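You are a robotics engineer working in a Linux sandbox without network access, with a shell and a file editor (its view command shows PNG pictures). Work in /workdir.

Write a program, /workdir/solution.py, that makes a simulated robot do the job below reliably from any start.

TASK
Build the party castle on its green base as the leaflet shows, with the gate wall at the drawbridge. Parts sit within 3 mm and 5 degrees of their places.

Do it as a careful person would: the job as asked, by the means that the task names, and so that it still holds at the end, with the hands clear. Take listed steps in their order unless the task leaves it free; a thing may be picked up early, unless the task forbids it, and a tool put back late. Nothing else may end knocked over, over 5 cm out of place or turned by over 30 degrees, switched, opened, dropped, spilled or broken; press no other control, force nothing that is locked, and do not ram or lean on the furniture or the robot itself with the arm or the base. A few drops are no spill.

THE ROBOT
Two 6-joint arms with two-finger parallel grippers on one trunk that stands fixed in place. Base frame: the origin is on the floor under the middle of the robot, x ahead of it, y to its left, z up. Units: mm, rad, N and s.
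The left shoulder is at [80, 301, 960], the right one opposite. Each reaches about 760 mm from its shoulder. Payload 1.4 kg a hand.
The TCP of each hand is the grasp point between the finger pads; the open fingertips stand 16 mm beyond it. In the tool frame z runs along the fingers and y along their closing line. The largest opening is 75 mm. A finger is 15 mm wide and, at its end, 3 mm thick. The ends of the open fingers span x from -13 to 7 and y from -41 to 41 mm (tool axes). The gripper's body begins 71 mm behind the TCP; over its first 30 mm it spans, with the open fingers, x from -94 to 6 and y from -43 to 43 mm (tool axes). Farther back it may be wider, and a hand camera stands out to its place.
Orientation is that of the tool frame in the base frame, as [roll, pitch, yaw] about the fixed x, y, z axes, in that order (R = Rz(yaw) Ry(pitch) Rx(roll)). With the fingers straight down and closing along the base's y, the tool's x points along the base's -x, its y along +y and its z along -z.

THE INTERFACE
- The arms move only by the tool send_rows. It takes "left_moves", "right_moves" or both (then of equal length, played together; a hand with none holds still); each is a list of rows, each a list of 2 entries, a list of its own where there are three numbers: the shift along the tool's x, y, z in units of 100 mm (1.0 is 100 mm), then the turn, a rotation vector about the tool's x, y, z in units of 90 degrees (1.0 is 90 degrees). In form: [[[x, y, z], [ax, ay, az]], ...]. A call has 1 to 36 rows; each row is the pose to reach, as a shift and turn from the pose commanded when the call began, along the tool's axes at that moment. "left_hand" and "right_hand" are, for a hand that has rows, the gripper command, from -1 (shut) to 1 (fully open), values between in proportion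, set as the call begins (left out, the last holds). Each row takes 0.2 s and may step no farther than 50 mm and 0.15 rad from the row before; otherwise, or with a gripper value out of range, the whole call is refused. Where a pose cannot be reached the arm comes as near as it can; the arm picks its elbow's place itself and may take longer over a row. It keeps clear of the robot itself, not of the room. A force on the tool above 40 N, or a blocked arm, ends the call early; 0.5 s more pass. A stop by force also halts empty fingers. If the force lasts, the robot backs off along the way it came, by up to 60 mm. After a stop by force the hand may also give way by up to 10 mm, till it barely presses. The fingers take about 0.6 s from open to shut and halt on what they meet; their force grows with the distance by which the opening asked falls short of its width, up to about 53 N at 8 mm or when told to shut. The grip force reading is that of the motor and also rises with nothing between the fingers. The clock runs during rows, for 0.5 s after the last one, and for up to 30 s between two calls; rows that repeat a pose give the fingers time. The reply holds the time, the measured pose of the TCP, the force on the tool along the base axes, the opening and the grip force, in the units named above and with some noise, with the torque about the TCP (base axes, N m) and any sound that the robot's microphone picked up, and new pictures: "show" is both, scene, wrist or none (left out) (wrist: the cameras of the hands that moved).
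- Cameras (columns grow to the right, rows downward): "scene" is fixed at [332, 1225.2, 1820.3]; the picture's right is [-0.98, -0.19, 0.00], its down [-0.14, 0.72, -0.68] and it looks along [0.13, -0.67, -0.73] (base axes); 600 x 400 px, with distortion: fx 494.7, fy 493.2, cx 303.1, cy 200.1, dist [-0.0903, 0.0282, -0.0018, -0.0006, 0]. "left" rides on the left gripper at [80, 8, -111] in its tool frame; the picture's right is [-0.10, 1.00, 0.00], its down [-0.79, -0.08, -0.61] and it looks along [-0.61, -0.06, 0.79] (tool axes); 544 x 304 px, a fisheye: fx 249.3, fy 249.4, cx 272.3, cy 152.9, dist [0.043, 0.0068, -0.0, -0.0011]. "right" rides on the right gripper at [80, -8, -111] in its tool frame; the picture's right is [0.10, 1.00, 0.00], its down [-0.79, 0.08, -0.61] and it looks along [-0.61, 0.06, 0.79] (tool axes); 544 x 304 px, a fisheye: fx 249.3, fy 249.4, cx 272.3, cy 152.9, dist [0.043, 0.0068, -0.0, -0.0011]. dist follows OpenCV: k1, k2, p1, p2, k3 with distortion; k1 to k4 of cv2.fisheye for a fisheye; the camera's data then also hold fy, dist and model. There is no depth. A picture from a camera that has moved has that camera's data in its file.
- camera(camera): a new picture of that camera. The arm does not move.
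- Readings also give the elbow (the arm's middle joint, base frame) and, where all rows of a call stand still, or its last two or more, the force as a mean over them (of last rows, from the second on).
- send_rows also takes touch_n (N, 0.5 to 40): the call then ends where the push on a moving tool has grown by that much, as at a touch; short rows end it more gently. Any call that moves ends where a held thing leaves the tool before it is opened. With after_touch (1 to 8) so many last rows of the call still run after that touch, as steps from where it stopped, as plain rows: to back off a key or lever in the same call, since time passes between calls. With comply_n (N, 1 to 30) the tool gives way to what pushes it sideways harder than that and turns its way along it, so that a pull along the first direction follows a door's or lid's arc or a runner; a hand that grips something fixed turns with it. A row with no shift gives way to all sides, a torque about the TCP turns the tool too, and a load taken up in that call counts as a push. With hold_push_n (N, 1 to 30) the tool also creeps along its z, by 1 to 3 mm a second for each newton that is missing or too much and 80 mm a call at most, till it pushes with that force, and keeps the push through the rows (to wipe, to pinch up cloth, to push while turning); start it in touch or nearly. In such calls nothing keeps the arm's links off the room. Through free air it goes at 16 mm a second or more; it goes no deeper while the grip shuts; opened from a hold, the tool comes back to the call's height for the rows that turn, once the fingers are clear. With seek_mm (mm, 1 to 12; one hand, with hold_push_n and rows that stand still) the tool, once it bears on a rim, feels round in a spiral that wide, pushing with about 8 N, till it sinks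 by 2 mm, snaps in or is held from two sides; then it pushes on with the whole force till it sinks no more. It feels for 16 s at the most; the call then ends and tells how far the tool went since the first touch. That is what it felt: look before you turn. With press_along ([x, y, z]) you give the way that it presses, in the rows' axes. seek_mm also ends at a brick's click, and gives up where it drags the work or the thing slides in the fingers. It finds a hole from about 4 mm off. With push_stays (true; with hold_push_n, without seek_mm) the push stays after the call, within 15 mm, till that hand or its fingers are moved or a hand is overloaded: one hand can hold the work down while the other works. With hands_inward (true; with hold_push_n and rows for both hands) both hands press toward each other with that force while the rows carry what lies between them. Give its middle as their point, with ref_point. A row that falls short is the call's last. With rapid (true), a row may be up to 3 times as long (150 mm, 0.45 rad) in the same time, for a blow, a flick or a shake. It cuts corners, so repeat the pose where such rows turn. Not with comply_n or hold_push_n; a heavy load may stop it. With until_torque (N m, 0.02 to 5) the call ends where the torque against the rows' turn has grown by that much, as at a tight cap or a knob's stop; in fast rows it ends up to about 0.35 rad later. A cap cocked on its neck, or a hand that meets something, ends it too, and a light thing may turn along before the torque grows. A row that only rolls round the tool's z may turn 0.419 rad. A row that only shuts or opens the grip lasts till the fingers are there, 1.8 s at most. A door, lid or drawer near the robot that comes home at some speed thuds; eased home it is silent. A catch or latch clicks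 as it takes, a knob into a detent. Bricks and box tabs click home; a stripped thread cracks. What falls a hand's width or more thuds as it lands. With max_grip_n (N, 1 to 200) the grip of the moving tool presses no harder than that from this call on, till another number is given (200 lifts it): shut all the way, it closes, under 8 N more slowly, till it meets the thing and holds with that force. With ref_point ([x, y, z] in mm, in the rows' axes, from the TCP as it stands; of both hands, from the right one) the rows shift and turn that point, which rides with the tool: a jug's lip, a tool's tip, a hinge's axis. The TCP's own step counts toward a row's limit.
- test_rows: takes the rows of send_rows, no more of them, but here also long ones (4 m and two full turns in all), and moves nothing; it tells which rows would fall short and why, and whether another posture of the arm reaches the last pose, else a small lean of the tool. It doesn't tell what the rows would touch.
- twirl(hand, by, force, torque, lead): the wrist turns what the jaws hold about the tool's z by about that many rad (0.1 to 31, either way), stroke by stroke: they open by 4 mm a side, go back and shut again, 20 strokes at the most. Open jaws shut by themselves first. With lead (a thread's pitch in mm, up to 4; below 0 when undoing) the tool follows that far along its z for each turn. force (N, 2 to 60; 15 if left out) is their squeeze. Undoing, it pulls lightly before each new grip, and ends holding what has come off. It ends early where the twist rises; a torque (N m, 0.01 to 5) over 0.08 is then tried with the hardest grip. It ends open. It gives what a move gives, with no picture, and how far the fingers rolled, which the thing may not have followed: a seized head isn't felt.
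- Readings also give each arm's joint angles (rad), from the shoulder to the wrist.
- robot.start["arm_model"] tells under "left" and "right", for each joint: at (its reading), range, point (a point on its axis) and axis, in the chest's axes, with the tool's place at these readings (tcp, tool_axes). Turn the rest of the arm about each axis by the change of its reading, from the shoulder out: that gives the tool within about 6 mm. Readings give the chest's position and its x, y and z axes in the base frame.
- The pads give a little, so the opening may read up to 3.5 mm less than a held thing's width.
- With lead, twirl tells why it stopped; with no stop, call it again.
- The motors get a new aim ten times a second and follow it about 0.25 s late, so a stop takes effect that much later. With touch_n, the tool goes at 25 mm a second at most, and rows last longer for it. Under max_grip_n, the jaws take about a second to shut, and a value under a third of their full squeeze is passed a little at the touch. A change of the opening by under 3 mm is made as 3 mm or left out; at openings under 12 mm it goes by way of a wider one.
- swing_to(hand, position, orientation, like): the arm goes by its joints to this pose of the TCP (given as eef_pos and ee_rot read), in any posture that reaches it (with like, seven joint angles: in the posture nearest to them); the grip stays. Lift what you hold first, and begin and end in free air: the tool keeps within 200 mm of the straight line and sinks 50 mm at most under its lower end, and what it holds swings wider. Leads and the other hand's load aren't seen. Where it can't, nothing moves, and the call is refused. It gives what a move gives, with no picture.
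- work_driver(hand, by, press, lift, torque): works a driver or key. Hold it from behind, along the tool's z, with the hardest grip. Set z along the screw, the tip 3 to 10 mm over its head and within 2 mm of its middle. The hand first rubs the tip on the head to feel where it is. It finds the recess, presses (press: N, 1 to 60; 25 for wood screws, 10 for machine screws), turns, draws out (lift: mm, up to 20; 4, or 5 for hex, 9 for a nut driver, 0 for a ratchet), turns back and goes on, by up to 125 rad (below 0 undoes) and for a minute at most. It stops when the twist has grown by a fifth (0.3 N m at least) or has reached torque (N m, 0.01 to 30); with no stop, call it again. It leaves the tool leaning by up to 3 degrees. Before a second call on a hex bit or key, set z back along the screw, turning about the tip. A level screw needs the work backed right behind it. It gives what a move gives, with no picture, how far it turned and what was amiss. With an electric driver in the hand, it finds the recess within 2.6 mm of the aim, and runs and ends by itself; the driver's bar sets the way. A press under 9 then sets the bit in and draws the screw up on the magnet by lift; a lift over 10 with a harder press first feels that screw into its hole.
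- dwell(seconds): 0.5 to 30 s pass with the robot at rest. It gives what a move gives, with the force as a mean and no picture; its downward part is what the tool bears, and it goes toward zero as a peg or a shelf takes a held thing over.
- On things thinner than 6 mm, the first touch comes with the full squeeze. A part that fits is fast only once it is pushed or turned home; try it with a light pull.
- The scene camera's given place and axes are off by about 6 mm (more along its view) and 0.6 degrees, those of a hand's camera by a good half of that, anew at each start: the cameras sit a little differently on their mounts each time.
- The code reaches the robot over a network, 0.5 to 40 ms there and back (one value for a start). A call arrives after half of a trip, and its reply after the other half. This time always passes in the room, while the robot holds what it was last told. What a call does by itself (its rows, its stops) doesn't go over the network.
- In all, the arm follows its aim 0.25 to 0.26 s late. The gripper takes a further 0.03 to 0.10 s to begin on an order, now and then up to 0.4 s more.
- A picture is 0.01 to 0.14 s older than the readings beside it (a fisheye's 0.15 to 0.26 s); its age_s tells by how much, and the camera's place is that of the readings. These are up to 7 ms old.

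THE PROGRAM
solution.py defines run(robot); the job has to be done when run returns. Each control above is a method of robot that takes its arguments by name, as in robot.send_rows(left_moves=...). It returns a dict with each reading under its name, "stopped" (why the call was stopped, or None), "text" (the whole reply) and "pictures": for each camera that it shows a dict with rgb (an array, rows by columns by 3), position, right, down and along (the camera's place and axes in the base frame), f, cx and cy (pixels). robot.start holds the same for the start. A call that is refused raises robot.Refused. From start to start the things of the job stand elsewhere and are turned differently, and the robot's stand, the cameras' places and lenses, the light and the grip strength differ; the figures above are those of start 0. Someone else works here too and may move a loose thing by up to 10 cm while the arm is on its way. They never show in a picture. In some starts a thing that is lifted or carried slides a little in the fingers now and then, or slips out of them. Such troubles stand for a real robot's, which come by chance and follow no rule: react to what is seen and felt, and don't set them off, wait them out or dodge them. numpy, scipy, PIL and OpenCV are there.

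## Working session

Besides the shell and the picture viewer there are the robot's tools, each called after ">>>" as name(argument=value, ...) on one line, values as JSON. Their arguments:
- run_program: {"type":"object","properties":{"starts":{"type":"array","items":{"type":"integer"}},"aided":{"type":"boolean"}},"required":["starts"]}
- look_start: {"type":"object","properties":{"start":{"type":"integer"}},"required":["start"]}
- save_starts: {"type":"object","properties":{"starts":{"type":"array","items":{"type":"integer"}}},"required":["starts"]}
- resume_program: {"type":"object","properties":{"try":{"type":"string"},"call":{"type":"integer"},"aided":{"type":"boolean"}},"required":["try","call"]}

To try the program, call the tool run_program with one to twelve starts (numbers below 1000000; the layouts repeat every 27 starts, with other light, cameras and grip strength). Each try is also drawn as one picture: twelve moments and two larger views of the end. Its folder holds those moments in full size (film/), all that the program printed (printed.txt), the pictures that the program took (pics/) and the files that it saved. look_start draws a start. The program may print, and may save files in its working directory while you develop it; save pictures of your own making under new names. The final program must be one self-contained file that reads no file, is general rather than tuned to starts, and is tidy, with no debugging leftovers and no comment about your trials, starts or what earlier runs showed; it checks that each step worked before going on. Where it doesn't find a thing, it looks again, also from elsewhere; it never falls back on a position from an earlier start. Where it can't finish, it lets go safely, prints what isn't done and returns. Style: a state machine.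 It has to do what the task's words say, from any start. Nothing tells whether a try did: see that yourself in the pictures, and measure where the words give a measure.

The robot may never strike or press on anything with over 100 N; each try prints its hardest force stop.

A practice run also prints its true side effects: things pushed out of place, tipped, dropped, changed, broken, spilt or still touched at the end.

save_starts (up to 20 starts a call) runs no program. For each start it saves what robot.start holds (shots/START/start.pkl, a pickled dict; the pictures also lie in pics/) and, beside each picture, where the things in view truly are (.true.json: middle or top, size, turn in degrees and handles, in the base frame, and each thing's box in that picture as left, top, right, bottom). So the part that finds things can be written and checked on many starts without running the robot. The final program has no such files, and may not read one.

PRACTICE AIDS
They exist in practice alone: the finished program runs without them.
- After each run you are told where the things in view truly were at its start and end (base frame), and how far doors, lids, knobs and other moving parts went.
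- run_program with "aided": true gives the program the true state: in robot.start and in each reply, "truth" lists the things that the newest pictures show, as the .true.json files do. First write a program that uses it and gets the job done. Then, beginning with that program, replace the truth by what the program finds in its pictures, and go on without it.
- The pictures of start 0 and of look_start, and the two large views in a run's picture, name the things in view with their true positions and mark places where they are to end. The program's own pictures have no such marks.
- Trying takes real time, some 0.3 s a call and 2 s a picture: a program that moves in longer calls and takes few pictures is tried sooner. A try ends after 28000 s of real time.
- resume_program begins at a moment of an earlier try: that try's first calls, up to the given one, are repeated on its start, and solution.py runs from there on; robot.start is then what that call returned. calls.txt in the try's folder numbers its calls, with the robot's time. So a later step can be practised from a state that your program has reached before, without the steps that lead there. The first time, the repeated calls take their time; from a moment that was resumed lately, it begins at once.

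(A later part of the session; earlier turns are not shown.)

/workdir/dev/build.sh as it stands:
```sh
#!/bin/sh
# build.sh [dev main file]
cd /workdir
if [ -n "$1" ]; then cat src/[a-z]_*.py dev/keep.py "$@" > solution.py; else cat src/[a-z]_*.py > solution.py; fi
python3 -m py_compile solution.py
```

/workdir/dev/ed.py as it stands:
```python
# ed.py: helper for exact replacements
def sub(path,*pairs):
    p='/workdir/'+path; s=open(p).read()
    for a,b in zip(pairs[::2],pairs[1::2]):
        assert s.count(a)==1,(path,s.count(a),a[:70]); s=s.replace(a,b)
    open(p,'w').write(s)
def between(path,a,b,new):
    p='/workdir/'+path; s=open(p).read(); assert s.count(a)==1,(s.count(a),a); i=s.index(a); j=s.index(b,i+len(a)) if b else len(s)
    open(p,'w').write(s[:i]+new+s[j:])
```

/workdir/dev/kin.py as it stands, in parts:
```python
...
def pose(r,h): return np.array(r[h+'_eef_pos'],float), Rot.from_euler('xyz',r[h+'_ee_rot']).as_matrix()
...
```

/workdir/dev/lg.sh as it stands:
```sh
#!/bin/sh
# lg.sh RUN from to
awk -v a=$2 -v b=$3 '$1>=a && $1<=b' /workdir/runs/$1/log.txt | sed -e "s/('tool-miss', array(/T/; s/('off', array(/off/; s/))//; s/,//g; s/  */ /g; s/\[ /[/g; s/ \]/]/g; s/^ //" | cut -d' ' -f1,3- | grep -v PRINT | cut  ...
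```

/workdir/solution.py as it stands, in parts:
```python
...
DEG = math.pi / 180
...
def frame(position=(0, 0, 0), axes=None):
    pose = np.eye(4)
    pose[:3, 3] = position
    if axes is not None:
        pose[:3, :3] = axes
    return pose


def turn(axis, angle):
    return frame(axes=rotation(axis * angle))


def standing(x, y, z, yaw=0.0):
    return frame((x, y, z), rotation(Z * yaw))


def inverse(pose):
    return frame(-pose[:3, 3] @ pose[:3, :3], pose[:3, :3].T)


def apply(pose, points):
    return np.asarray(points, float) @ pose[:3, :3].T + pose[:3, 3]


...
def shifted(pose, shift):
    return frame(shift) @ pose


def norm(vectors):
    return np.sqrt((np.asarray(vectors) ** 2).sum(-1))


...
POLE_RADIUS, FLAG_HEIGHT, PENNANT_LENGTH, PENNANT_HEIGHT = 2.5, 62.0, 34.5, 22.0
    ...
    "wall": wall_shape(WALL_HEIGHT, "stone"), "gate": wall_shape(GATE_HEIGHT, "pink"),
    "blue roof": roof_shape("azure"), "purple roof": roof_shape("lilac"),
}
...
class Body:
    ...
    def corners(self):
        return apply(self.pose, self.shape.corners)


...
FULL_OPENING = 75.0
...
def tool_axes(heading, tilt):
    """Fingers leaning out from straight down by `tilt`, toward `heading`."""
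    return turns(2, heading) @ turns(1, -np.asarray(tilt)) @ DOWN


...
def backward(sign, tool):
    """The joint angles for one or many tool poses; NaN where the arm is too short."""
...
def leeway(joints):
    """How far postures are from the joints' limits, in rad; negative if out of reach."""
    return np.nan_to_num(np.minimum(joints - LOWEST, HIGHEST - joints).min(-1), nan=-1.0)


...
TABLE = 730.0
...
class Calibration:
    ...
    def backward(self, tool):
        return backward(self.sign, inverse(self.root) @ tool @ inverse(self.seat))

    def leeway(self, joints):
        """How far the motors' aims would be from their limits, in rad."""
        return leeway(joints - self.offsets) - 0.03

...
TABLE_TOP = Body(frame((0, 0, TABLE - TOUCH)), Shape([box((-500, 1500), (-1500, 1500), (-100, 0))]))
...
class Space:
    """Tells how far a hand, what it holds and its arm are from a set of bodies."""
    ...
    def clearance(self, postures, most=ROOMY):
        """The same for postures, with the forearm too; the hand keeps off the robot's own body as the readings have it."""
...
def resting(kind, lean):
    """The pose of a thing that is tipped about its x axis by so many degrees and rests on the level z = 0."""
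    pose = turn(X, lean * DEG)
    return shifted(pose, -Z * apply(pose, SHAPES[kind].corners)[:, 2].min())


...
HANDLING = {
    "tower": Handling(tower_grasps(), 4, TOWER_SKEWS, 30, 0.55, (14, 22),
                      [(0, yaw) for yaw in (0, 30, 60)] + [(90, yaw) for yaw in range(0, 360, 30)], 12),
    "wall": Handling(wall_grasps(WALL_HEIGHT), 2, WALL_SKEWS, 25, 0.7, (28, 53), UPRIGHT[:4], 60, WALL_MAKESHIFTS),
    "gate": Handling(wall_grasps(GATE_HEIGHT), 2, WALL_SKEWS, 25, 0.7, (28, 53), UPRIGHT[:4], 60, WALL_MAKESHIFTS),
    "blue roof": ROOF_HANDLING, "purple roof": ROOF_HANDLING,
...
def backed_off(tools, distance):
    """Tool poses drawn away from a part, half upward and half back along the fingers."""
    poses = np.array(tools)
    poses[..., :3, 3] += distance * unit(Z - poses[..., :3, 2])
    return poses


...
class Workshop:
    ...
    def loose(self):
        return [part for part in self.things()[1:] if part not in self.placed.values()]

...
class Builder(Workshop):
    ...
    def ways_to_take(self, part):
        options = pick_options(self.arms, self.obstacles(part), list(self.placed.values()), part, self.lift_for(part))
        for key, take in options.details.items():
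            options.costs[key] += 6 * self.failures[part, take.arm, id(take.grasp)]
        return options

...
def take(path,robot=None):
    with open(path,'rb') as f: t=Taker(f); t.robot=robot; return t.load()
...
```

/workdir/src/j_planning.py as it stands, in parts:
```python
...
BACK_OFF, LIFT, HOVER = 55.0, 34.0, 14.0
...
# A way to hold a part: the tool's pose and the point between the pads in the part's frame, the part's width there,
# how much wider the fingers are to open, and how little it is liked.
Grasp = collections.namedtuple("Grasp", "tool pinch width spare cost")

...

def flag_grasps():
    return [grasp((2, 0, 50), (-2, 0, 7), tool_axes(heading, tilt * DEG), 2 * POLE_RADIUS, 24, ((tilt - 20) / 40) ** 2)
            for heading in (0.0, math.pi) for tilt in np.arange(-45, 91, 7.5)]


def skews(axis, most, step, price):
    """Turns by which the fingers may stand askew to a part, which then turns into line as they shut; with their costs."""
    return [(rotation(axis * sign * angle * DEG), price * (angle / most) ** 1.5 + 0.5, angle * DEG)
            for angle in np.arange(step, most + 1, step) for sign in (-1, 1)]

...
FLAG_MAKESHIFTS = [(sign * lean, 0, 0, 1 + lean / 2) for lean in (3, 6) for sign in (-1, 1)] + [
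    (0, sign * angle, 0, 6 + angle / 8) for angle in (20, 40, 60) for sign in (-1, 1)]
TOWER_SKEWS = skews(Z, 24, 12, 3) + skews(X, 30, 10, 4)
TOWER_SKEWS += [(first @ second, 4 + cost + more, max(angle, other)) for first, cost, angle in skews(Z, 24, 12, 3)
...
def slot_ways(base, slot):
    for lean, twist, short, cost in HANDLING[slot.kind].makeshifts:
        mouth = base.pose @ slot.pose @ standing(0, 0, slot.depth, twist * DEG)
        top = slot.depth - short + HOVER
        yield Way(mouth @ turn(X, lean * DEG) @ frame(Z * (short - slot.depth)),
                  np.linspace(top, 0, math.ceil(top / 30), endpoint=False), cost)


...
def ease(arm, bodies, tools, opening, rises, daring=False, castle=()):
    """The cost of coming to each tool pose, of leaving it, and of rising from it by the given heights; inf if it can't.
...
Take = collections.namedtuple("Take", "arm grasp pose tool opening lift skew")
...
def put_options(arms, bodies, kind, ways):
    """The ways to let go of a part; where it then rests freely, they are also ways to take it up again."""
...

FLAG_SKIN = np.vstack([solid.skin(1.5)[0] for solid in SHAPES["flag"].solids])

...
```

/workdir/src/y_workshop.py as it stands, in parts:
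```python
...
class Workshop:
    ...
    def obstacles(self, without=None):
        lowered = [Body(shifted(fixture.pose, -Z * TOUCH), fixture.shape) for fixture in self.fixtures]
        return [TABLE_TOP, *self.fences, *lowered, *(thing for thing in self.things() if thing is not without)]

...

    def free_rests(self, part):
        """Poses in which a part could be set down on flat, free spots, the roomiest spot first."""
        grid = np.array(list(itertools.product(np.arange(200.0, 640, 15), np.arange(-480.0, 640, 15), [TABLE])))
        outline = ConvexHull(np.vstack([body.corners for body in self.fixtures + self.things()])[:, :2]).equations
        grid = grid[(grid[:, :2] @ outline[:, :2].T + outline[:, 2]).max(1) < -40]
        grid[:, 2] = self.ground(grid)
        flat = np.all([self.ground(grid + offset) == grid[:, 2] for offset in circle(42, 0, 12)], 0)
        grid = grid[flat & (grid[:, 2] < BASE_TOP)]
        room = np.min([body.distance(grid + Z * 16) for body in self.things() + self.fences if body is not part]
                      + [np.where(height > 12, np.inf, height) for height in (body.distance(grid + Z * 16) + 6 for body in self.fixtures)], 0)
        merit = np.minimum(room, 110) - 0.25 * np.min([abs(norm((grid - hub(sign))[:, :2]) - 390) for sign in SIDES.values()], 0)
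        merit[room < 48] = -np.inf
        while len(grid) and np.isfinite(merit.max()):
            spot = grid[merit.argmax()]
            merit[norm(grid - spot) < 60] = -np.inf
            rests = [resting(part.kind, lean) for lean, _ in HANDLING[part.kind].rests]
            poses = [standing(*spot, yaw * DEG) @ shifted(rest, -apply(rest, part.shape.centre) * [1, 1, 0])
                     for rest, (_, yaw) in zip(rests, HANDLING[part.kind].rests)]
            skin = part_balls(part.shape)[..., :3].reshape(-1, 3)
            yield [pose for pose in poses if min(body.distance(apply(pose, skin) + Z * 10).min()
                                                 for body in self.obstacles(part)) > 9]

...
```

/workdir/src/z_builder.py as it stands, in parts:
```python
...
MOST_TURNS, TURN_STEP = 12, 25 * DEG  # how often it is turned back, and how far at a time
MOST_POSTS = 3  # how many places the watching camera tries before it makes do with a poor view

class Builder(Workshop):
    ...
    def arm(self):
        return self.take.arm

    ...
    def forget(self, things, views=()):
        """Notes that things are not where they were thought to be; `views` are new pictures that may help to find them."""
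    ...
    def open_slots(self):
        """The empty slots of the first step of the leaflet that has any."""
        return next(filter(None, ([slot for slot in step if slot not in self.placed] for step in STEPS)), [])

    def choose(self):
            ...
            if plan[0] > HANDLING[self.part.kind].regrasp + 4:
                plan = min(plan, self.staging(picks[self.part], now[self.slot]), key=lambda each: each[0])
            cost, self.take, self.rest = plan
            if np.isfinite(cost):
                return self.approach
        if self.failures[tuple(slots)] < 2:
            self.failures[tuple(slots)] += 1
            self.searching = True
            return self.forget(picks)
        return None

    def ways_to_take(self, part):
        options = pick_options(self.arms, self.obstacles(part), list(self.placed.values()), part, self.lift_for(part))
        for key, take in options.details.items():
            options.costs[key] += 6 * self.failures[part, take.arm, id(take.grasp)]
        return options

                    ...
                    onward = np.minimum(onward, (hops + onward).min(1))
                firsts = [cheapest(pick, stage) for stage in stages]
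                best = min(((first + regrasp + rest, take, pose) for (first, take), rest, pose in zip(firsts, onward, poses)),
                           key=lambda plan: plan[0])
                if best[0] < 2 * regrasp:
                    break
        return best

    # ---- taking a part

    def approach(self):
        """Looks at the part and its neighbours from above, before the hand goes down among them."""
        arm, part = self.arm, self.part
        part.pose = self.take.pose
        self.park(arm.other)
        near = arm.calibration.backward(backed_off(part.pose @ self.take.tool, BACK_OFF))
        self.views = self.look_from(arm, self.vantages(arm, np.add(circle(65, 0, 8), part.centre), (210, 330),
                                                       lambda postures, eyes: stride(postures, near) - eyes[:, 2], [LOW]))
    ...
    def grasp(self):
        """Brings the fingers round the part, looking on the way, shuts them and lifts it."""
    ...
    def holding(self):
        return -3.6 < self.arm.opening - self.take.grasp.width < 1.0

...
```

```bash
cd /workdir && ls runs/073_start1008/*.pkl; cat > dev/t110.py <<'E'
exec(open('solution.py').read())
import sys
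b=take('runs/073_start1008/ck_663.pkl')
part=[p for p in b.loose() if p.kind=='blue roof'][0]
print(part.pose.round(2))
leaf=[f for f in b.fixtures if f.kind=='leaflet'][0]; print(leaf.pose.round(2))
def rep(tag):
    o=b.ways_to_take(part); print(tag,np.isfinite(o.costs).sum(1),o.costs.min(1))
    return o
rep('as is')
h=HANDLING[part.kind]; op=h.openings.copy()
for w in (68,64,60):
    h.openings=op*0+w; rep(f'open {w}')
h.openings=op
p=leaf.pose
for d in (5,10,15,25,200):
    leaf.pose=p@frame(X*d); rep(f'leaf +{d}')
E
python3 dev/t110.py; cat src/f_space.py
```

```text
runs/073_start1008/ck_556.pkl
runs/073_start1008/ck_574.pkl
runs/073_start1008/ck_600.pkl
runs/073_start1008/ck_608.pkl
runs/073_start1008/ck_615.pkl
runs/073_start1008/ck_629.pkl
runs/073_start1008/ck_651.pkl
runs/073_start1008/ck_658.pkl
runs/073_start1008/ck_663.pkl
runs/073_start1008/end.pkl
runs/073_start1008/fits.pkl
runs/073_start1008/views_615.pkl
runs/073_start1008/views_658.pkl
runs/073_start1008/views_663.pkl
[[ -0.93   0.22   0.3  708.5 ]
 [  0.37   0.4    0.84 471.36]
 [  0.06   0.89  -0.45 760.43]
 [  0.     0.     0.     1.  ]]
[[  0.99   0.14  -0.   734.7 ]
 [ -0.14   0.99   0.   433.53]
 [  0.    -0.     1.   731.85]
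 [  0.     0.     0.     1.  ]]
as is [0 0] [inf inf]
open 68 [0 0] [inf inf]
open 64 [0 0] [inf inf]
open 60 [0 0] [inf inf]
leaf +5 [0 0] [inf inf]
leaf +10 [0 0] [inf inf]
leaf +15 [0 0] [inf inf]
leaf +25 [0 0] [inf inf]
leaf +200 [0 0] [inf inf]


# ---------------------------------------------------------------- free space

ROOMY = 22.0  # the clearance that free moves keep, in mm
CRUISE = 865.0  # long moves stay above this height if they can, clear of things that have been moved unseen
LIMB_RADII = (40, 46, 42, 42)
TOUCH = 3.0  # fingertips may come so much nearer to the table and the boards than to other things
TABLE_TOP = Body(frame((0, 0, TABLE - TOUCH)), Shape([box((-500, 1500), (-1500, 1500), (-100, 0))]))
TRUNK = [Body(np.eye(4), Shape([box((-200, 172), (-436, 436), (700, 864)), box((-200, 40), (-170, 170), (700, 1250))]))] + [
    Body(frame(hub(sign)), Shape([turned([(52, -120), (52, 45)], 12)])) for sign in SIDES.values()]


def clustered(balls, size=32):
    """Splits balls (x, y, z, radius) into equally long groups of near neighbours."""
    if len(balls) <= size:
        return [balls[np.arange(size) % len(balls)]]
    order = np.argsort(balls[:, np.ptp(balls[:, :3], axis=0).argmax()], kind="stable")
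    half = size * math.ceil(len(balls) / size / 2)
    return clustered(balls[order[:half]], size) + clustered(balls[order[half:]], size)


def skin_balls(solids, spacing, radius):
    points = np.vstack([solid.skin(spacing)[0] for solid in solids])
    return np.column_stack([points, np.full(len(points), radius)])


@functools.lru_cache(maxsize=None)
def hand_balls(sign, opening):
    """The hand as groups of balls: fine at the fingertips, coarser and with more to spare farther back."""
    solids = hand_shape(opening).solids
    pieces = [(solids[i:i + 1], spacing, radius) for finger in (0, 4)
              for i, spacing, radius in ((finger, 4.5, 0), (finger + 1, 7, 1.5), (finger + 2, 10, 3), (finger + 3, 13, 4))]
    pieces += [(solids[8:], 15, 6), (wrist_shape(sign).solids[:1], 24, 9), (wrist_shape(sign).solids[1:], 14, 5)]
    return np.array([group for piece in pieces for group in clustered(skin_balls(*piece))])


@functools.lru_cache(maxsize=None)
def part_balls(shape):
    return np.array(clustered(skin_balls([Solid(shape.corners)], 9, 0)))


class Space:
    """Tells how far a hand, what it holds and its arm are from a set of bodies."""

    def __init__(self, arm, bodies, opening, load=None):
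        """`load` is the held part as a body in the tool frame."""
        self.arm, self.bodies = arm, bodies
        self.balls = hand_balls(arm.sign, 3 * math.ceil(min(opening, FULL_OPENING) / 3))
        if load:
            held = part_balls(load.shape).copy()
            held[..., :3] = apply(load.pose, held[..., :3])
            self.balls = np.vstack([self.balls, held])
        self.centres = (self.balls[..., :3].min(1) + self.balls[..., :3].max(1)) / 2
        self.radii = (norm(self.balls[..., :3] - self.centres[:, None]) + self.balls[..., 3]).max(1)

    def hand_clearance(self, tools, bodies, most):
        """The least distance of the hand from some bodies for each of some tool poses, up to `most`."""
        least = np.full(len(tools), most, float)
        centres = self.centres @ tools[:, :3, :3].transpose(0, 2, 1) + tools[:, None, :3, 3]
        low, high = centres.min(1) - self.radii.max() - most, centres.max(1) + self.radii.max() + most
        for body in bodies:
            corners = body.corners
            near = np.flatnonzero((low < corners.max(0)).all(1) & (high > corners.min(0)).all(1) & (least > -10))
            if not len(near):
                continue
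            rough = body.distance(centres[near].reshape(-1, 3)).reshape(len(near), -1) - self.radii
            poses, groups = np.nonzero(rough < least[near, None])
            if len(poses):
                poses, balls = near[poses], self.balls[groups]
                points = balls[..., :3] @ tools[poses, :3, :3].transpose(0, 2, 1) + tools[poses, None, :3, 3]
                np.minimum.at(least, poses, (body.distance(points.reshape(-1, 3)).reshape(len(poses), -1) - balls[..., 3]).min(1))
        return least

    def clearance(self, postures, most=ROOMY):
        """The same for postures, with the forearm too; the hand keeps off the robot's own body as the readings have it."""
        postures = np.asarray(postures)
        calibration = self.arm.calibration
        tools, places = links(self.arm.sign, postures - calibration.offsets)
        least = np.minimum(self.hand_clearance(calibration.forward(postures), self.bodies, most), self.hand_clearance(tools, TRUNK, most))
        shoulder, elbow, pitch, roll, motor = np.moveaxis(places, 1, 0)
        beads = np.stack([elbow + (pitch - elbow) * share for share in np.linspace(0, 1, 8)] + [(pitch + roll) / 2, motor], 1)
        low, high = beads.min((0, 1)) - LIMB_RADII[1] - most, beads.max((0, 1)) + LIMB_RADII[1] + most
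        for body in self.bodies:
            corners = body.corners
            if (low < corners.max(0)).all() and (high > corners.min(0)).all():
                distances = body.distance(beads.reshape(-1, 3)).reshape(len(beads), -1)
                least = np.minimum(least, distances.min(1) - LIMB_RADII[1])
        centres = self.centres @ tools[:, :3, :3].transpose(0, 2, 1) + (tools[:, :3, 3] - shoulder)[:, None]
        upper = (elbow - shoulder)[:, None]
        shares = np.clip((centres * upper).sum(2) / UPPER_ARM ** 2, 0, 1)
        return np.minimum(least, (norm(centres - shares[..., None] * upper) - self.radii).min(1) - LIMB_RADII[0] - 5)


def travel(sign, postures):
    """How far the hand has gone at each posture of a path, in mm, with turns counted by the hand's far end."""
    tools = forward(sign, postures)
    cosines = ((tools[1:, :3, :3] * tools[:-1, :3, :3]).sum((1, 2)) - 1) / 2
    steps = np.maximum(norm(np.diff(tools[:, :3, 3], axis=0)), 330 * np.arccos(np.clip(cosines, -1, 1)))
    return np.concatenate([[0], np.cumsum(steps + 1e-9)])


def filled(sign, postures, spacing):
    """A path through the postures in even steps of the joints."""
    path = [postures[0]]
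    for start, end in itertools.pairwise(postures):
        count = math.ceil(travel(sign, np.linspace(start, end, 5))[-1] / spacing)
        path += list(np.linspace(start, end, count + 1)[1:])


def stride(postures, start):
    """A rough measure of the way from `start` to each posture, in mm."""
    return norm((postures - start) * [450, 450, 350, 280, 250, 250])


def route(space, start, goal, chance):
    """A path between two postures and its clearances, or None; it may begin and end close to things.
    Ways with room for a part that has slid in the fingers are tried first."""
    sign, calibration = space.arm.sign, space.arm.calibration
    first, last = space.clearance([start, goal], 2 * ROOMY)
    limits = (np.min([start, goal, LOWEST + calibration.offsets + 0.03], 0), np.max([start, goal, HIGHEST + calibration.offsets - 0.03], 0))

    def raised(posture, height):
        return posture - np.array([0, 1.0, 0.25, -0.6, 0, 0]) * height / 450

    def drawn_in(posture):
        return np.concatenate([posture[:1], space.arm.parked[1:4], posture[4:]])

    ends = calibration.forward(np.array([start, goal]))
    lowest = (space.centres @ ends[:, 2, :3].T + ends[:, 2, 3] - space.radii[:, None]).min(0)
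    wanted = np.maximum(CRUISE - lowest, 0) * (norm(ends[0, :2, 3] - ends[1, :2, 3]) > 120)
    heights = sorted(itertools.product((0, 45, 100, 170), repeat=2), key=lambda pair: abs(pair - 1.15 * wanted).sum())
    detours = [[raised(start, up), raised(goal, down)] for up, down in heights]
    tries = [(vias, 2 * ROOMY, 0.3) for vias in detours]
    detours += [[raised(start, up), drawn_in(start), drawn_in(goal), raised(goal, up)] for up in (60, 150)]
    detours += [[via + chance.normal(0, 0.05 + k % 250 / 600, 6) for via in detours[chance.integers(1, len(detours))]]
                for k in range(750)]
    tries += [(vias, np.interp(k, (250, 750), (ROOMY, ROOMY / 2)), 0.12) for k, vias in enumerate(detours)]
    for vias, room, slope in tries:
        path = filled(sign, [start, *np.clip(vias, *limits), goal], 14)
        gone = travel(sign, path)
        needed = np.minimum(room, np.minimum(first + slope * gone, last + slope * (gone[-1] - gone))) - 1.5
        if (space.clearance(path[2::5], room) >= needed[2::5]).all() if len(path) > 2 else True:
            clearances = space.clearance(path, 2 * ROOMY)
            if (clearances >= needed).all():
                return path, clearances
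    return None


def lookouts(arm, target, nearest, farthest, chance, count=4000):
    """Random postures that have a point in clear view above the fingers, and the camera's place in each."""
    mount = arm.calibration.mount
    bearing = math.atan2(*(target - hub(arm.sign))[1::-1])
    axes = tool_axes(bearing + chance.uniform(-2, 2, count), chance.uniform(-45, 65, count) * DEG)
    axes = axes @ turns(0, chance.uniform(-0.5, 0.5, count))
    spots = unit(np.column_stack([chance.uniform(-0.55, 0.55, count), chance.uniform(-0.45, -0.1, count), np.ones(count)]))
    eyes = target - (axes @ mount[:3, :3] @ spots[..., None])[..., 0] * chance.uniform(nearest, farthest, (count, 1))
    tools = np.tile(np.eye(4), (count, 1, 1))
    tools[:, :3, :3], tools[:, :3, 3] = axes, eyes - axes @ mount[:3, 3]
    postures = arm.calibration.backward(tools)
    kept = (arm.calibration.leeway(postures) > 0.08) & (eyes[:, 2] > target[2])
    return postures[kept], eyes[kept]
```

```bash
cd /workdir && cat src/a_geometry.py | sed -n 1,103p; cat src/d_arm.py
```

```text
"""Builds the party castle with two arms and their hand cameras.

Poses are 4 x 4 matrices in the base frame (mm, rad).
"""
import collections
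import contextlib
import copy
import functools
import itertools
import math

import cv2
import numpy as np
from scipy.spatial import ConvexHull
from scipy.spatial.transform import Rotation

# ---------------------------------------------------------------- geometry

DEG = math.pi / 180
X, Y, Z = np.eye(3)


def rotation(vector):
    return cv2.Rodrigues(np.asarray(vector, float))[0]


def rotvec(matrix):
    sine = 0.5 * np.array([matrix[2, 1] - matrix[1, 2], matrix[0, 2] - matrix[2, 0], matrix[1, 0] - matrix[0, 1]])
    size, cosine = math.sqrt(sine @ sine), 0.5 * (matrix[0, 0] + matrix[1, 1] + matrix[2, 2] - 1)
    if size < 1e-4:
        return sine if cosine > 0 else Rotation.from_matrix(matrix).as_rotvec()
    return sine * math.atan2(size, cosine) / size


def frame(position=(0, 0, 0), axes=None):
    pose = np.eye(4)
    pose[:3, 3] = position
    if axes is not None:
        pose[:3, :3] = axes
    return pose


def turn(axis, angle):
    return frame(axes=rotation(axis * angle))


def standing(x, y, z, yaw=0.0):
    return frame((x, y, z), rotation(Z * yaw))


def inverse(pose):
    return frame(-pose[:3, 3] @ pose[:3, :3], pose[:3, :3].T)


def apply(pose, points):
    return np.asarray(points, float) @ pose[:3, :3].T + pose[:3, 3]


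def nudge(pose, step):
    """Shifts a pose and turns it about its own origin, both along the outer axes."""
    return frame(pose[:3, 3] + step[:3], rotation(step[3:]) @ pose[:3, :3])


def difference(pose, other):
    """The step that nudges `other` into `pose`."""
    return np.concatenate([pose[:3, 3] - other[:3, 3], rotvec(pose[:3, :3] @ other[:3, :3].T)])


def shifted(pose, shift):
    return frame(shift) @ pose


def norm(vectors):
    return np.sqrt((np.asarray(vectors) ** 2).sum(-1))


def unit(vectors):
    return vectors / (norm(vectors)[..., None] + 1e-12)


def cross(a, b):
    return a[..., [1, 2, 0]] * b[..., [2, 0, 1]] - a[..., [2, 0, 1]] * b[..., [1, 2, 0]]


def wrap(angle, period=2 * math.pi):
    return (angle + period / 2) % period - period / 2


def yaw_of(pose):
    return math.atan2(pose[1, 0], pose[0, 0])


def lean_of(pose):
    return math.acos(min(1.0, max(-1.0, pose[2, 2])))


def along(start, end, spacing, trim=0.0):
    """Evenly spaced points on a segment."""
    length = norm(end - start)
    trim = min(trim, length / 2)
    count = max(1, round((length - 2 * trim) / spacing))
    shares = (trim + (np.arange(count) + 0.5) * (length - 2 * trim) / count) / length
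    return start + shares[:, None] * (end - start)


# ---------------------------------------------------------------- the arms' build

SIDES = {"left": 1, "right": -1}
SHOULDER_OUT, UPPER_ARM, FOREARM, ELBOW_BEND, WRIST_DROP = 20.0, 264.0, math.hypot(245, 60), math.atan2(60, 245), 74.0
WRIST_TO_TCP, MOTOR_OUT = np.array([44.0, 0.0, 166.3]), 68.0
# The joints' limits, drawn in to keep clear of a straight or fully folded elbow and of a locked wrist.
LOWEST = np.array([-2.583, -1.536, ELBOW_BEND + 0.185, -1.536, 0.235, -2.059])
HIGHEST = np.array([3.019, 2.059, 2.8, 1.536, 2.907, 2.059])
DOWN = np.diag([-1.0, 1.0, -1.0])
FULL_OPENING = 75.0


def turns(axis, angles):
    """Rotation matrices about a base axis (0, 1 or 2), one for each angle."""
    i, j = (axis + 1) % 3, (axis + 2) % 3
    matrices = np.zeros(np.shape(angles) + (3, 3))
    matrices[..., axis, axis] = 1
    matrices[..., i, i] = matrices[..., j, j] = np.cos(angles)
    matrices[..., j, i] = np.sin(angles)
    matrices[..., i, j] = -np.sin(angles)
    return matrices


def tool_axes(heading, tilt):
    """Fingers leaning out from straight down by `tilt`, toward `heading`."""
    return turns(2, heading) @ turns(1, -np.asarray(tilt)) @ DOWN


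def hub(sign):
    return np.array([60.0, 300.0 * sign, 960.0])


def links(sign, joints):
    """The tool's pose and the places of shoulder, elbow, wrist pitch, wrist roll and its motor, for one or many postures."""
    q = np.moveaxis(np.asarray(joints, float), -1, 0)
    swing = turns(2, -sign * q[0])
    pitched = swing @ turns(1, q[1] + q[2] + q[3] - math.pi)
    shoulder = hub(sign) + SHOULDER_OUT * swing[..., 0]
    elbow = shoulder + UPPER_ARM * (swing @ turns(1, q[1]))[..., 2]
    pitch = elbow + FOREARM * (swing @ turns(1, q[1] + q[2] - ELBOW_BEND))[..., 2]
    roll = pitch - WRIST_DROP * pitched[..., 2]
    tool = np.zeros(q.shape[1:] + (4, 4))
    tool[..., :3, :3] = pitched @ turns(0, sign * (q[4] - math.pi / 2)) @ turns(2, sign * q[5]) @ DOWN
    tool[..., :3, 3] = roll + tool[..., :3, :3] @ WRIST_TO_TCP
    tool[..., 3, 3] = 1
    return tool, np.stack([shoulder, elbow, pitch, roll, roll + MOTOR_OUT * pitched[..., 0]], -2)


def forward(sign, joints):
    return links(sign, joints)[0]


def backward(sign, tool):
    """The joint angles for one or many tool poses; NaN where the arm is too short."""
    axes = tool[..., :3, :3]
    roll = tool[..., :3, 3] - axes @ WRIST_TO_TCP - hub(sign)
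    swing = np.arctan2(roll[..., 1], roll[..., 0])
    local = turns(2, -swing) @ axes @ DOWN
    pitch = np.arctan2(local[..., 0, 2], local[..., 2, 2])
    out = np.hypot(roll[..., 0], roll[..., 1]) - SHOULDER_OUT + WRIST_DROP * np.sin(pitch)
    up = roll[..., 2] + WRIST_DROP * np.cos(pitch)
    cosine = (out * out + up * up - UPPER_ARM ** 2 - FOREARM ** 2) / (2 * UPPER_ARM * FOREARM)
    bend = np.where(abs(cosine) < 1.01, np.arccos(np.clip(cosine, -1, 1)), np.nan)
    shoulder = np.arctan2(out, up) - np.arctan2(FOREARM * np.sin(bend), UPPER_ARM + FOREARM * np.cos(bend))
    elbow = bend + ELBOW_BEND
    return np.stack([-sign * swing, shoulder, elbow, pitch + math.pi - shoulder - elbow,
                     sign * np.arcsin(np.clip(-local[..., 1, 2], -1, 1)) + math.pi / 2,
                     sign * np.arctan2(local[..., 1, 0], local[..., 1, 1])], -1)


def leeway(joints):
    """How far postures are from the joints' limits, in rad; negative if out of reach."""
    return np.nan_to_num(np.minimum(joints - LOWEST, HIGHEST - joints).min(-1), nan=-1.0)


def weight_torques(sign, joints):
    """Roughly the torque that the arm's own weight puts on each joint, in N m."""
    tool, places = links(sign, joints)
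    shoulder, elbow, pitch, roll, _ = np.moveaxis(places, -2, 0)
    fingers, level = tool[..., :3, 2], turns(2, -sign * np.asarray(joints)[..., 0])[..., 1]
    masses = [(1.2, (shoulder + elbow) / 2), (0.8, (elbow + pitch) / 2), (0.45, (pitch + roll) / 2),
              (1.1, roll + 58 * fingers)]
    hinges = [(shoulder, level), (elbow, level), (pitch, level), (roll, sign * cross(level, unit(pitch - roll)))]
    torques = [sum(-9.81e-3 * mass * cross(axis, middle - place)[..., 2] for mass, middle in masses[i:])
               for i, (place, axis) in enumerate(hinges)]
    return np.stack([0 * torques[0], *torques, 0 * torques[0]], -1)


def finger_solids(sign, opening):
    """One finger, from sections at its depths: (z, far edge's x, pad's recess, thickness)."""
    sections = [(16, -5.8, -0.2, 2.75), (-11.2, -29.7, 0.93, 7.5), (-30, -46.3, 1.7, 15.25), (-44, -67, 2.2, 20.5),
                (-50, -93, 2.5, 23.5), (-72, -93, 2.5, 24)]
    rings = [[(x, sign * (opening / 2 + y), z) for x in (6.15, far) for y in (recess, thick)] for z, far, recess, thick in sections]
    return [Solid(rings[0] + rings[1], "black"), Solid(rings[1] + rings[2], "black"),
            Solid(rings[2] + rings[3]), Solid(rings[3] + rings[4] + rings[5])]


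@functools.lru_cache(maxsize=None)
def hand_shape(opening):
    """The gripper in its tool frame, open by so many (whole) mm."""
    rails = box((-94, 6), (-43, 43), (-101, -73))
    rack = box((-10, 6), (-41, 41), (-76, -62))
    return Shape([*finger_solids(1, opening), *finger_solids(-1, opening), rails, rack], spacing=2.0)


@functools.lru_cache(maxsize=None)
def wrist_shape(sign):
    """What lies behind the gripper, in its tool frame: the motor housing, and the camera on its stick."""
    housing = Solid(np.add(circle(32, -101, 8) + circle(32, -196, 8), (-44, 0, 0)))
    camera = box((67, 93), (8 * sign - 13, 8 * sign + 13), (-128, -100))
    return Shape([housing, camera, box((-10, 70), (8 * sign - 7, 8 * sign + 7), (-130, -103))])


@functools.lru_cache(maxsize=None)
def limb_shape(length, radius):
    return Shape([turned([(radius / 2, -radius), (radius, -radius / 3), (radius, length + radius / 3),
                          (radius / 2, length + radius)], 8)])


def limb(start, end, radius):
    """A body round the line between two joints."""
    way = unit(end - start)
    return Body(frame(start, rotation(unit(cross(Z, way) + 1e-9 * X) * math.acos(way[2]))), limb_shape(round(norm(end - start)), radius))
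```

```bash
cd /workdir && cat src/g_driver.py; ls runs/068_start1008/*.pkl | tr '\n' ' ' | sed 's/runs\/068_start1008\///g'; dev/lg.sh 068_start1008 790 860 200 | head -50
```

```text
# ---------------------------------------------------------------- driving an arm

DRAG = np.array([7.5, 21.0, 15.0, 13.0, 11.5, 11.5]) * 1e-3  # how far a moving joint trails its aim
DROOP = np.array([0.0, 3.0, 4.0, 0.0, 0.0, 0.0]) * 1e-3  # how far it hangs beyond its aim in the mean
SWING = np.array([9.5, 0.0, 17.0, -17.0, 17.0, 15.0]) * 1e-3  # the size of the swings that shake a joint loose
SCATTER = np.array([1.8, 0.0, 3.5, 2.0, 1.3, 1.4]) * 1e-3  # how far from its aim a shaken joint comes to rest
SHOULDER, WIND = np.eye(6)[1], 0.026  # the joint that lowers the hand, and the lead with which it just moves
ROW_LIMIT, ROW_SHIFT, ROW_TURN = 36, 48.0, 0.14


class Trouble(Exception):
    """A step did not work, and things may no longer be where they were."""


class Arm:
    """One arm with its gripper and camera. Postures are true joint angles unless they are named `read` or `aim`."""

    def __init__(self, robot, side):
        self.robot, self.side, self.sign = robot, side, SIDES[side]
        self.note(robot.start)
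        self.aim = self.read
        self.adrift = True  # whether the robot may be commanded to another pose than that of the aim
        self.picture = robot.start["pictures"][side]
        self.casts = [colour_cast(self.picture)]
        self.given_mount = inverse(forward(self.sign, self.read)) @ camera_pose(self.picture)
        self.calibration = Calibration(self.sign, self.given_mount)
        self.parked = backward(self.sign, frame((250, 390 * self.sign, 1020), tool_axes(0.4 * self.sign, 0.1)))
        self.other = None  # the other arm
        self.load = None  # the part in the fingers
        self.hold = self.first_hold = None  # its pose in the tool frame, now and when it was taken
        self.release = None  # the opening at which to let it go

    def note(self, reply):
        axes = Rotation.from_euler("xyz", reply[self.side + "_ee_rot"]).as_matrix()
        self.read = backward(self.sign, frame(reply[self.side + "_eef_pos"], axes))
        self.opening = min(max(reply[self.side + "_grip_width"], 0.0), FULL_OPENING)
        self.force = np.array(reply[self.side + "_contact_force"])

    @property
    def strain(self):
        return np.clip(self.aim - self.read, -2.5 * DRAG, 2.5 * DRAG)

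    @property
    def joints(self):
        return self.calibration.true_joints(self.read, self.strain)

    @property
    def tool(self):
        return self.calibration.forward(self.joints)

    def bodies(self, joints=None, opening=None):
        """The arm as it stands, or as it would in another posture, for what it obstructs and hides."""
        joints = self.joints if joints is None else joints
        tool = self.calibration.forward(joints)
        places = apply(self.calibration.root, links(self.sign, joints)[1])
        return [Body(tool, hand_shape(round(self.opening if opening is None else opening))), Body(tool, wrist_shape(self.sign)),
                *(limb(start, end, radius) for start, end, radius in zip(places, places[1:], LIMB_RADII))]

    def synchronise(self):
        """Makes the pose that the robot is commanded to known, by commanding the one it stands at."""
        tool = forward(self.sign, self.read)
        with contextlib.suppress(self.robot.Refused):
            reply = self.robot.swing_to(hand=self.side, position=tool[:3, 3].tolist(),
                                        orientation=Rotation.from_matrix(tool[:3, :3]).as_euler("xyz").tolist())
            self.aim, self.adrift = self.read, bool(reply["stopped"])
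            self.note(reply)

    def send(self, aims, opening=None, **options):
        """Plays motor aims as rows, filling in more where a step is too long."""
        rows, last = [], self.aim
        for aim in aims:
            step = difference(forward(self.sign, aim), forward(self.sign, last))
            count = math.ceil(max(1.0, 1.04 * norm(step[:3]) / ROW_SHIFT, 1.04 * norm(step[3:]) / ROW_TURN))
            rows += [last + (aim - last) * (k + 1) / count for k in range(count)]
            last = aim
        if opening is not None:
            options[self.side + "_hand"] = float(np.clip(2 * opening / FULL_OPENING - 1, -1, 1))
        for first in range(0, len(rows), ROW_LIMIT):
            batch = np.array(rows[first:first + ROW_LIMIT])
            steps = inverse(forward(self.sign, self.aim)) @ forward(self.sign, batch)
            moves = [[(step[:3, 3] / 100).tolist(), (rotvec(step[:3, :3]) / (math.pi / 2)).tolist()] for step in steps]
            reply = self.robot.send_rows(**{self.side + "_moves": moves}, **options)
            self.note(reply)
            fault = reply["stopped"] or next((line for line in reply["text"].splitlines() if "out of reach" in line), None)
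            self.aim = self.read if fault else batch[-1]
            if self.load:
                self.load.pose = self.tool @ self.hold
            if fault:
                self.adrift = True
                raise Trouble(fault)

    def aim_for(self, joints, way=0.0):
        """The motor aims that bring the joints to these angles when they come moving in this way (-1 to 1 each)."""
        return joints - self.calibration.bias(joints) - DROOP + DRAG * way

    def follow(self, path, pace):
        """Goes along a path at `pace` mm a row (one value, or one for each posture), leading each joint by its drag."""
        gone = travel(self.sign, path)
        pace = np.minimum(pace, 12 + 0.9 * np.minimum(gone, gone[-1] - gone))
        times = np.concatenate([[0], np.cumsum(np.diff(gone) * 2 / (pace[1:] + pace[:-1]))])
        moments = np.linspace(0, times[-1], math.ceil(times[-1]) + 1)
        rows = np.stack([np.interp(moments, times, angles) for angles in path.T], -1)
        ways = np.clip(np.diff(rows, axis=0) / 6e-4, -1, 1)
        aims = list(self.aim_for(rows[1:], ways))
        self.send(aims + aims[-1:] * 2 + [self.aim_for(rows[-1], 0.6 * ways[-1])])

    def within_reach(self, tool, count=17):
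        """Tool poses on the straight way to a pose and their postures, as far along it as the arm can get."""
        start, step = self.tool, difference(tool, self.tool)
        tools = np.array([nudge(start, step * share) for share in np.linspace(0, 1, count)])
        postures = np.vstack([self.joints, self.calibration.backward(tools[1:])])
        leeways = self.calibration.leeway(postures)
        reached = np.cumprod(leeways > min(-0.1, leeways[0] - 0.01)).sum()
        return tools[:reached], postures[:reached]

    def line(self, tool, pace):
        """Takes the tool straight to a pose."""
        path = self.within_reach(tool, 9)[1]
        if len(path) < 9:
            raise Trouble("a straight move is out of reach")
        self.follow(path, pace)

    def trim(self, tool):
        """Edges the joints that are off toward a pose nearby."""
        goal = self.calibration.backward(tool)
        for _ in range(6):
            miss = np.nan_to_num(goal - self.joints)
            off, way = abs(miss) > [0.0022, 0.002, 0.0025, 0.004, 0.005, 0.01], np.sign(miss)
            if not off.any():
                break
            lead = np.maximum(way * (self.aim + DROOP - self.read), 0.6 * DRAG) + np.clip(0.8 * abs(miss), 0.003, 0.015)
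            aim = np.where(off, self.read - DROOP + way * np.minimum(lead, 2.5 * DRAG), self.aim)
            self.send([(self.aim + aim) / 2, aim, aim])

    def shake_to(self, joints):
        """Comes to a posture from above, with the other joints swinging ever less about it, so that they end unstrained."""
        centre = self.aim_for(joints)
        leads = [-0.03 - WIND] * 3 + list(np.linspace(WIND - 0.03, WIND, 7))
        self.send([centre + SWING * size * (-1) ** (k + 1) + SHOULDER * lead
                   for k, (size, lead) in enumerate(zip(np.linspace(2.4, 0.5, 10), leads))]
                  + [centre + SHOULDER * WIND, centre + SHOULDER * WIND / 2])

    def shake(self, centre, chosen):
        """Shakes only the chosen joints to new aims; friction holds the others."""
        centre = np.where(chosen, centre, self.aim)
        self.send([centre + SWING * chosen * size * (-1) ** (k + 1) for k, size in enumerate(np.linspace(1.9, 0.6, 16))]
                  + [centre] * 2)

    def dip(self, angle):
        """Lowers the hand by the shoulder alone, and presses a little if it doesn't get there."""
        goal, start = self.read[1] + angle, self.aim + SHOULDER * (self.read - DROOP - self.aim)
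        self.send([start + SHOULDER * (WIND + angle * share) for share in (0.25, 0.5, 0.75, 1, 1)])
        for _ in range(3):
            if goal - self.read[1] > 0.0025:
                self.send([self.aim + SHOULDER * min(goal - self.read[1], 0.008)] * 2)

    def slopes(self):
        """How the held part's pose changes with each joint's angle."""
        poses = self.calibration.forward(self.joints + 1e-4 * np.vstack([np.zeros(6), np.eye(6)])) @ self.hold
        return np.array([difference(pose, poses[0]) for pose in poses[1:]]).T * 1e4

    def dipped(self, height):
        """The angle of the dip that brings the held part to a height, and the part's pose then."""
        angle, rate, back = 0.0, self.slopes()[2, 1], inverse(self.tool) @ self.load.pose
        for _ in range(4):
            pose = self.calibration.forward(self.joints + SHOULDER * angle) @ back
            angle += (height - pose[2, 3]) / rate
        return angle, pose

    def grip(self, opening, rows=4, **options):
        self.send([self.aim] * rows, opening, **options)

    def gripper(self):
        """The hand as its own camera has it."""
        return Body(inverse(self.calibration.mount), hand_shape(round(self.opening)))

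    def camera(self, joints):
        return Camera(self.picture, self.calibration.forward(joints) @ self.calibration.mount, self.gripper(), TRUNK)

    def look(self):
        self.picture = self.robot.camera(camera=self.side)["pictures"][self.side]
        if self.picture["along"][2] < -0.3:  # in a level view the table's glow tints the gripper
            self.casts.append(colour_cast(self.picture))
        view = View(self.picture, self.calibration.camera(self.read, self.strain), self.gripper(), TRUNK + self.other.bodies(),
                    np.median(self.casts, 0))
        view.arm, view.read, view.strain = self, self.read, self.strain
        return view


def finest_step(slopes, miss, play):
    """Which of the light joints to shake, and by how much, so that the least is left of a miss when the shoulder has dipped.
    Each joint that is shaken adds its scatter. None if they can't make up for the miss."""
    plans = []
    for swing, pitch, roll, twist in list(itertools.product((False, True), repeat=4))[1:]:
        chosen = np.array([swing, False, False, pitch, roll, twist])
        used = slopes * (chosen + SHOULDER)
        step = np.linalg.solve(used.T @ used + 4 * np.eye(6), -used.T @ miss)
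        left = used @ step + miss
        plans.append((left @ left + ((used * SCATTER) ** 2).sum(), abs(left).max(), chosen, step * chosen))
    usable = [plan for plan in plans if plan[1] < 0.75 * play and abs(plan[3]).max() < 0.04]
    return min(usable, key=lambda plan: plan[0])[2:] if usable else (None, None)
ck_120.pkl ck_151.pkl ck_166.pkl ck_209.pkl ck_224.pkl ck_249.pkl ck_270.pkl ck_296.pkl ck_313.pkl ck_339.pkl ck_353.pkl ck_381.pkl ck_401.pkl ck_426.pkl ck_440.pkl ck_471.pkl ck_491.pkl ck_517.pkl ck_537.pkl ck_559.pkl ck_579.pkl ck_606.pkl ck_620.pkl ck_645.pkl ck_655.pkl ck_660.pkl ck_672.pkl ck_694.pkl ck_708.pkl ck_730.pkl ck_746.pkl ck_774.pkl ck_826.pkl ck_833.pkl ck_98.pkl end.pkl fits.pkl views_781.pkl views_792.pkl 792 found [('leaflet' [735 434]) ('rack' [457 -254]) ('stand' [471 356])] missing {'flag': 1}
818 TRULY MOVED castle flag [549. 206. 733.]
826 found flag[508 227 741]L90 [('leaflet' [735 434]) ('rack' [457 -254]) ('stand' [471 356])] missing {}
826 CHOOSE
826 CHOOSE
826 TAKE_STOCK
833 found flag[538 199 738]L77 [('leaflet' [735 434]) ('rack' [457 -254]) ('stand' [471 356])] missing {}
833 CHOOSE
833 FINISH
835 END placed 15 troubles 0 cpu 148
```

```bash
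cd /workdir && cp -r src old/src_073 && python3 - <<'E'
exec(open('dev/ed.py').read())
p='src/j_planning.py'
sub(p,'''# how much wider the fingers are to open, and how little it is liked.
Grasp = collections.namedtuple("Grasp", "tool pinch width spare cost")''','''# how much wider the fingers are to open, how little it is liked, and by how much the width may turn out otherwise.
Grasp = collections.namedtuple("Grasp", "tool pinch width spare cost slack", defaults=[0.0])''')
sub(p,'''def flag_grasps():
    return [grasp((2, 0, 50), (-2, 0, 7), tool_axes(heading, tilt * DEG), 2 * POLE_RADIUS, 24, ((tilt - 20) / 40) ** 2)
            for heading in (0.0, math.pi) for tilt in np.arange(-45, 91, 7.5)]
''','''def flag_grasps():
    """By the faces of the pennant; or, for a flag that lies flat, by its pole with a corner of the fingertips."""
    faces = [grasp((2, 0, 50), (-2, 0, 7), tool_axes(heading, tilt * DEG), 2 * POLE_RADIUS, 24, ((tilt - 20) / 40) ** 2)
             for heading in (0.0, math.pi) for tilt in np.arange(-45, 91, 7.5)]
    poles = [grasp((0, 0, 31), (side * (3.5 * math.cos(tilt) - 6), 0, 16 - 3.5 * math.sin(tilt)), tool_axes(heading, side * tilt),
                   2 * POLE_RADIUS, 18, 20)
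             for heading in (-math.pi / 2, math.pi / 2) for side in (-1, 1) for tilt in np.arange(52.5, 91, 7.5) * DEG]
    return faces + poles
''')
sub(p,'''    (0, sign * angle, 0, 6 + angle / 8) for angle in (20, 40, 60) for sign in (-1, 1)]
''','''    (0, sign * angle, 0, 6 + angle / 8) for angle in (20, 40, 60) for sign in (-1, 1)] + [
    (0, angle, 9, 30 + abs(angle) / 8) for angle in sorted(range(-150, 181, 30), key=abs)]
''')
sub(p,'''FLAG_SKIN = ''','''def rough_take(arms, bodies, part, rests, rank):
    """A way to pinch a part from above however it lies, and the one of some poses to put it down in: the best plan
    if `rank` is 0, or else one so far down the list. None if there is none."""
    axes = np.array([tool_axes(heading * DEG, tilt * DEG) for heading in range(0, 360, 10) for tilt in range(0, 76, 15)])
    spans = part.corners @ axes[:, :, 1].T
    ends, widths = part.corners[[spans.argmin(0), spans.argmax(0)], :], np.ptp(spans, axis=0)
    tools = np.array([frame(pinch, own) @ frame(-Z * 12) for pinch, own in zip(ends.mean(0), axes)])
    moved = (np.array(rests)[:, None] @ inverse(part.pose) @ tools).reshape(-1, 4, 4)
    costs = np.array([norm(ends[1] - ends[0]) - widths + ease(arm, bodies + [part], tools, FULL_OPENING, [LIFT])
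                      + ease(arm, bodies, moved, FULL_OPENING, [LIFT]).reshape(len(rests), -1) for arm in arms])
    count = np.isfinite(costs.min(1)).sum()
    if not count:
        return None
    side, best = np.unravel_index(np.argsort(costs.min(1), None)[rank % count], (len(arms), len(tools)))
    tool = inverse(part.pose) @ tools[best]
    pinch = Grasp(tool, apply(tool, Z * 12), widths[best], FULL_OPENING - widths[best], 0.0, 14.0)
    return Take(arms[side], pinch, part.pose, tool, FULL_OPENING, LIFT, 0.0), rests[costs[side, :, best].argmin()]


FLAG_SKIN = ''')
p='src/y_workshop.py'
sub(p,'''    def free_rests(self, part):
        """Poses in which a part could be set down on flat, free spots, the roomiest spot first."""
''','''    def free_rests(self, part, rests=None):
        """Poses in which a part could be set down on flat, free spots, the roomiest spot first.
        `rests` are ways for it to rest on the level z = 0, if not the usual ones."""
        rests = rests or [turn(Z, yaw * DEG) @ resting(part.kind, lean) for lean, yaw in HANDLING[part.kind].rests]
''')
sub(p,'''            rests = [resting(part.kind, lean) for lean, _ in HANDLING[part.kind].rests]
            poses = [standing(*spot, yaw * DEG) @ shifted(rest, -apply(rest, part.shape.centre) * [1, 1, 0])
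                     for rest, (_, yaw) in zip(rests, HANDLING[part.kind].rests)]
''','''            poses = [shifted(rest, spot - apply(rest, part.shape.centre) * [1, 1, 0]) for rest in rests]
''')
p='src/z_builder.py'
sub(p,'''            return self.forget(picks)
        return None
''','''            return self.forget(picks)
        for self.part in picks:
            plan = self.moving_plan()
            if plan:
                self.take, self.rest = plan
                return self.approach
        return None
''')
sub(p,'''    # ---- taking a part
''','''    def moving_plan(self):
        """A take and a pose that bring a part to a free spot just as it lies, when no proper grasp serves; or None."""
        part, tries = self.part, self.failures["moves"]
        if not HANDLING[part.kind].sturdy or tries >= MOST_MOVES:
            return None
        self.failures["moves"] += 1
        rests = [standing(0, 0, -part.corners[:, 2].min(), yaw * DEG) @ part.pose for yaw in range(0, 360, 60)]
        return next(filter(None, (rough_take(self.arms, self.obstacles(part), part, poses, 2 * tries)
                                  for poses in itertools.islice(self.free_rests(part, rests), 8) if poses)), None)

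    # ---- taking a part
''')
sub(p,'''MOST_POSTS = 3 ''','''MOST_MOVES = 8  # how often parts are moved that can't be taken properly where they lie
MOST_POSTS = 3 ''')
sub(p,'''        return -3.6 < self.arm.opening - self.take.grasp.width < 1.0''','''        return abs(self.arm.opening - self.take.grasp.width + 1.3) < 2.3 + self.take.grasp.slack''')
E
dev/build.sh dev/m_run.py; cat > dev/t110.py <<'E'
exec(open('solution.py').read())
import sys
b=take('runs/073_start1008/ck_663.pkl')
b.part=part=[p for p in b.loose() if p.kind=='blue roof'][0]
for i in range(4):
    t=time.time(); r=b.moving_plan()
    if r:
        k,rest=r; T=k.pose@k.tool; print(k.arm.side,T[:3].round(2).tolist(),k.grasp.width,rest[:3,3],k.arm.calibration.leeway(k.arm.calibration.backward(T)),time.time()-t)
    else: print(None,time.time()-t)
b=take('runs/068_start1008/ck_833.pkl')
f=[p for p in b.loose() if p.kind=='flag'][0]; print(f.pose.round(2))
t=time.time(); o=b.ways_to_take(f); print(np.argwhere(np.isfinite(o.costs)).tolist(),o.costs[np.isfinite(o.costs)],time.time()-t)
s=b.open_slots()[0]; t=time.time(); p=put_options(b.arms,b.obstacles(),'flag',slot_ways(b.base,s)); print(p.costs[:,38:].round(),time.time()-t)
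E
python3 dev/t110.py
```

```text
None 0.5764217376708984
None 0.5019495487213135
None 0.5006611347198486
None 0.4995255470275879
[[ -0.62   0.02  -0.79 572.3 ]
 [ -0.74  -0.36   0.57 193.56]
 [ -0.27   0.93   0.23 735.33]
 [  0.     0.     0.     1.  ]]
[[0, 50], [0, 51], [0, 52]] [19.85 19.33 21.37] 0.5350635051727295
[[inf inf inf inf inf inf 11. 12. 15. 17. 36. 36. 17. inf inf inf inf inf 45. 46. 46. 46. 51. 51.]
 [21. 20. 22. inf inf inf 11. 12. 12. 16. 16. 18. 54. 51. 59. inf inf inf 42. 42. 42. 42. 43. 43.]] 0.2639482021331787
```

```bash
cd /workdir && cat > dev/t111.py <<'E'
exec(open('solution.py').read())
b=take('runs/073_start1008/ck_663.pkl')
b.part=part=[p for p in b.loose() if p.kind=='blue roof'][0]
arm=b.arms[0]
print(part.corners[:,2].min(),TABLE)
for h in range(0,360,10):
  out=[]
  for t in range(0,76,15):
    ax=tool_axes(h*DEG,t*DEG); sp=part.corners@ax[:,1]; e=part.corners[[sp.argmin(),sp.argmax()]]
    T=frame(e.mean(0),ax)@frame(-Z*12); j=arm.calibration.backward(T); lw=arm.calibration.leeway(np.array([j,arm.calibration.backward(backed_off(T,55)),arm.calibration.backward(shifted(T,Z*34))]))
    if lw.min()>-0.1:
        c=[Space(arm,[x],75).clearance([j],12)[0] for x in (TABLE_TOP,part,[f for f in b.fixtures if f.kind=='leaflet'][0])]
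        out.append((t,lw.min().round(2),np.round(c).tolist(),round(np.ptp(sp)),(e[:,2]-TABLE).round().tolist()))
  if out: print(h,out)
E
python3 dev/t111.py
```

```text
730.0 730.0
0 [(60, np.float64(0.49), [-15.0, 5.0, 12.0], 64, [12.0, 11.0]), (75, np.float64(0.67), [-51.0, 5.0, 12.0], 64, [12.0, 11.0])]
10 [(60, np.float64(0.54), [-14.0, 5.0, 7.0], 63, [15.0, 10.0]), (75, np.float64(0.69), [-50.0, 5.0, 6.0], 63, [15.0, 10.0])]
20 [(60, np.float64(0.54), [-13.0, 5.0, 1.0], 62, [18.0, 9.0]), (75, np.float64(0.69), [-49.0, 6.0, 0.0], 62, [18.0, 9.0])]
30 [(60, np.float64(0.47), [-12.0, 7.0, -4.0], 59, [21.0, 8.0]), (75, np.float64(0.68), [-48.0, 6.0, -5.0], 59, [21.0, 8.0])]
40 [(60, np.float64(0.33), [-10.0, 9.0, -7.0], 54, [25.0, 7.0]), (75, np.float64(0.62), [-47.0, 8.0, -7.0], 54, [25.0, 7.0])]
50 [(60, np.float64(0.36), [1.0, 9.0, 5.0], 55, [25.0, 30.0]), (75, np.float64(0.51), [-35.0, 9.0, 5.0], 55, [25.0, 30.0])]
60 [(75, np.float64(0.31), [-35.0, 9.0, 2.0], 55, [29.0, 26.0])]
330 [(75, np.float64(0.2), [-53.0, 5.0, 12.0], 64, [8.0, 12.0])]
340 [(60, np.float64(0.17), [-17.0, 5.0, 12.0], 63, [6.0, 12.0]), (75, np.float64(0.49), [-54.0, 5.0, 12.0], 63, [6.0, 12.0])]
350 [(60, np.float64(0.38), [-17.0, 4.0, 12.0], 64, [8.0, 12.0]), (75, np.float64(0.64), [-53.0, 4.0, 12.0], 64, [8.0, 12.0])]
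```

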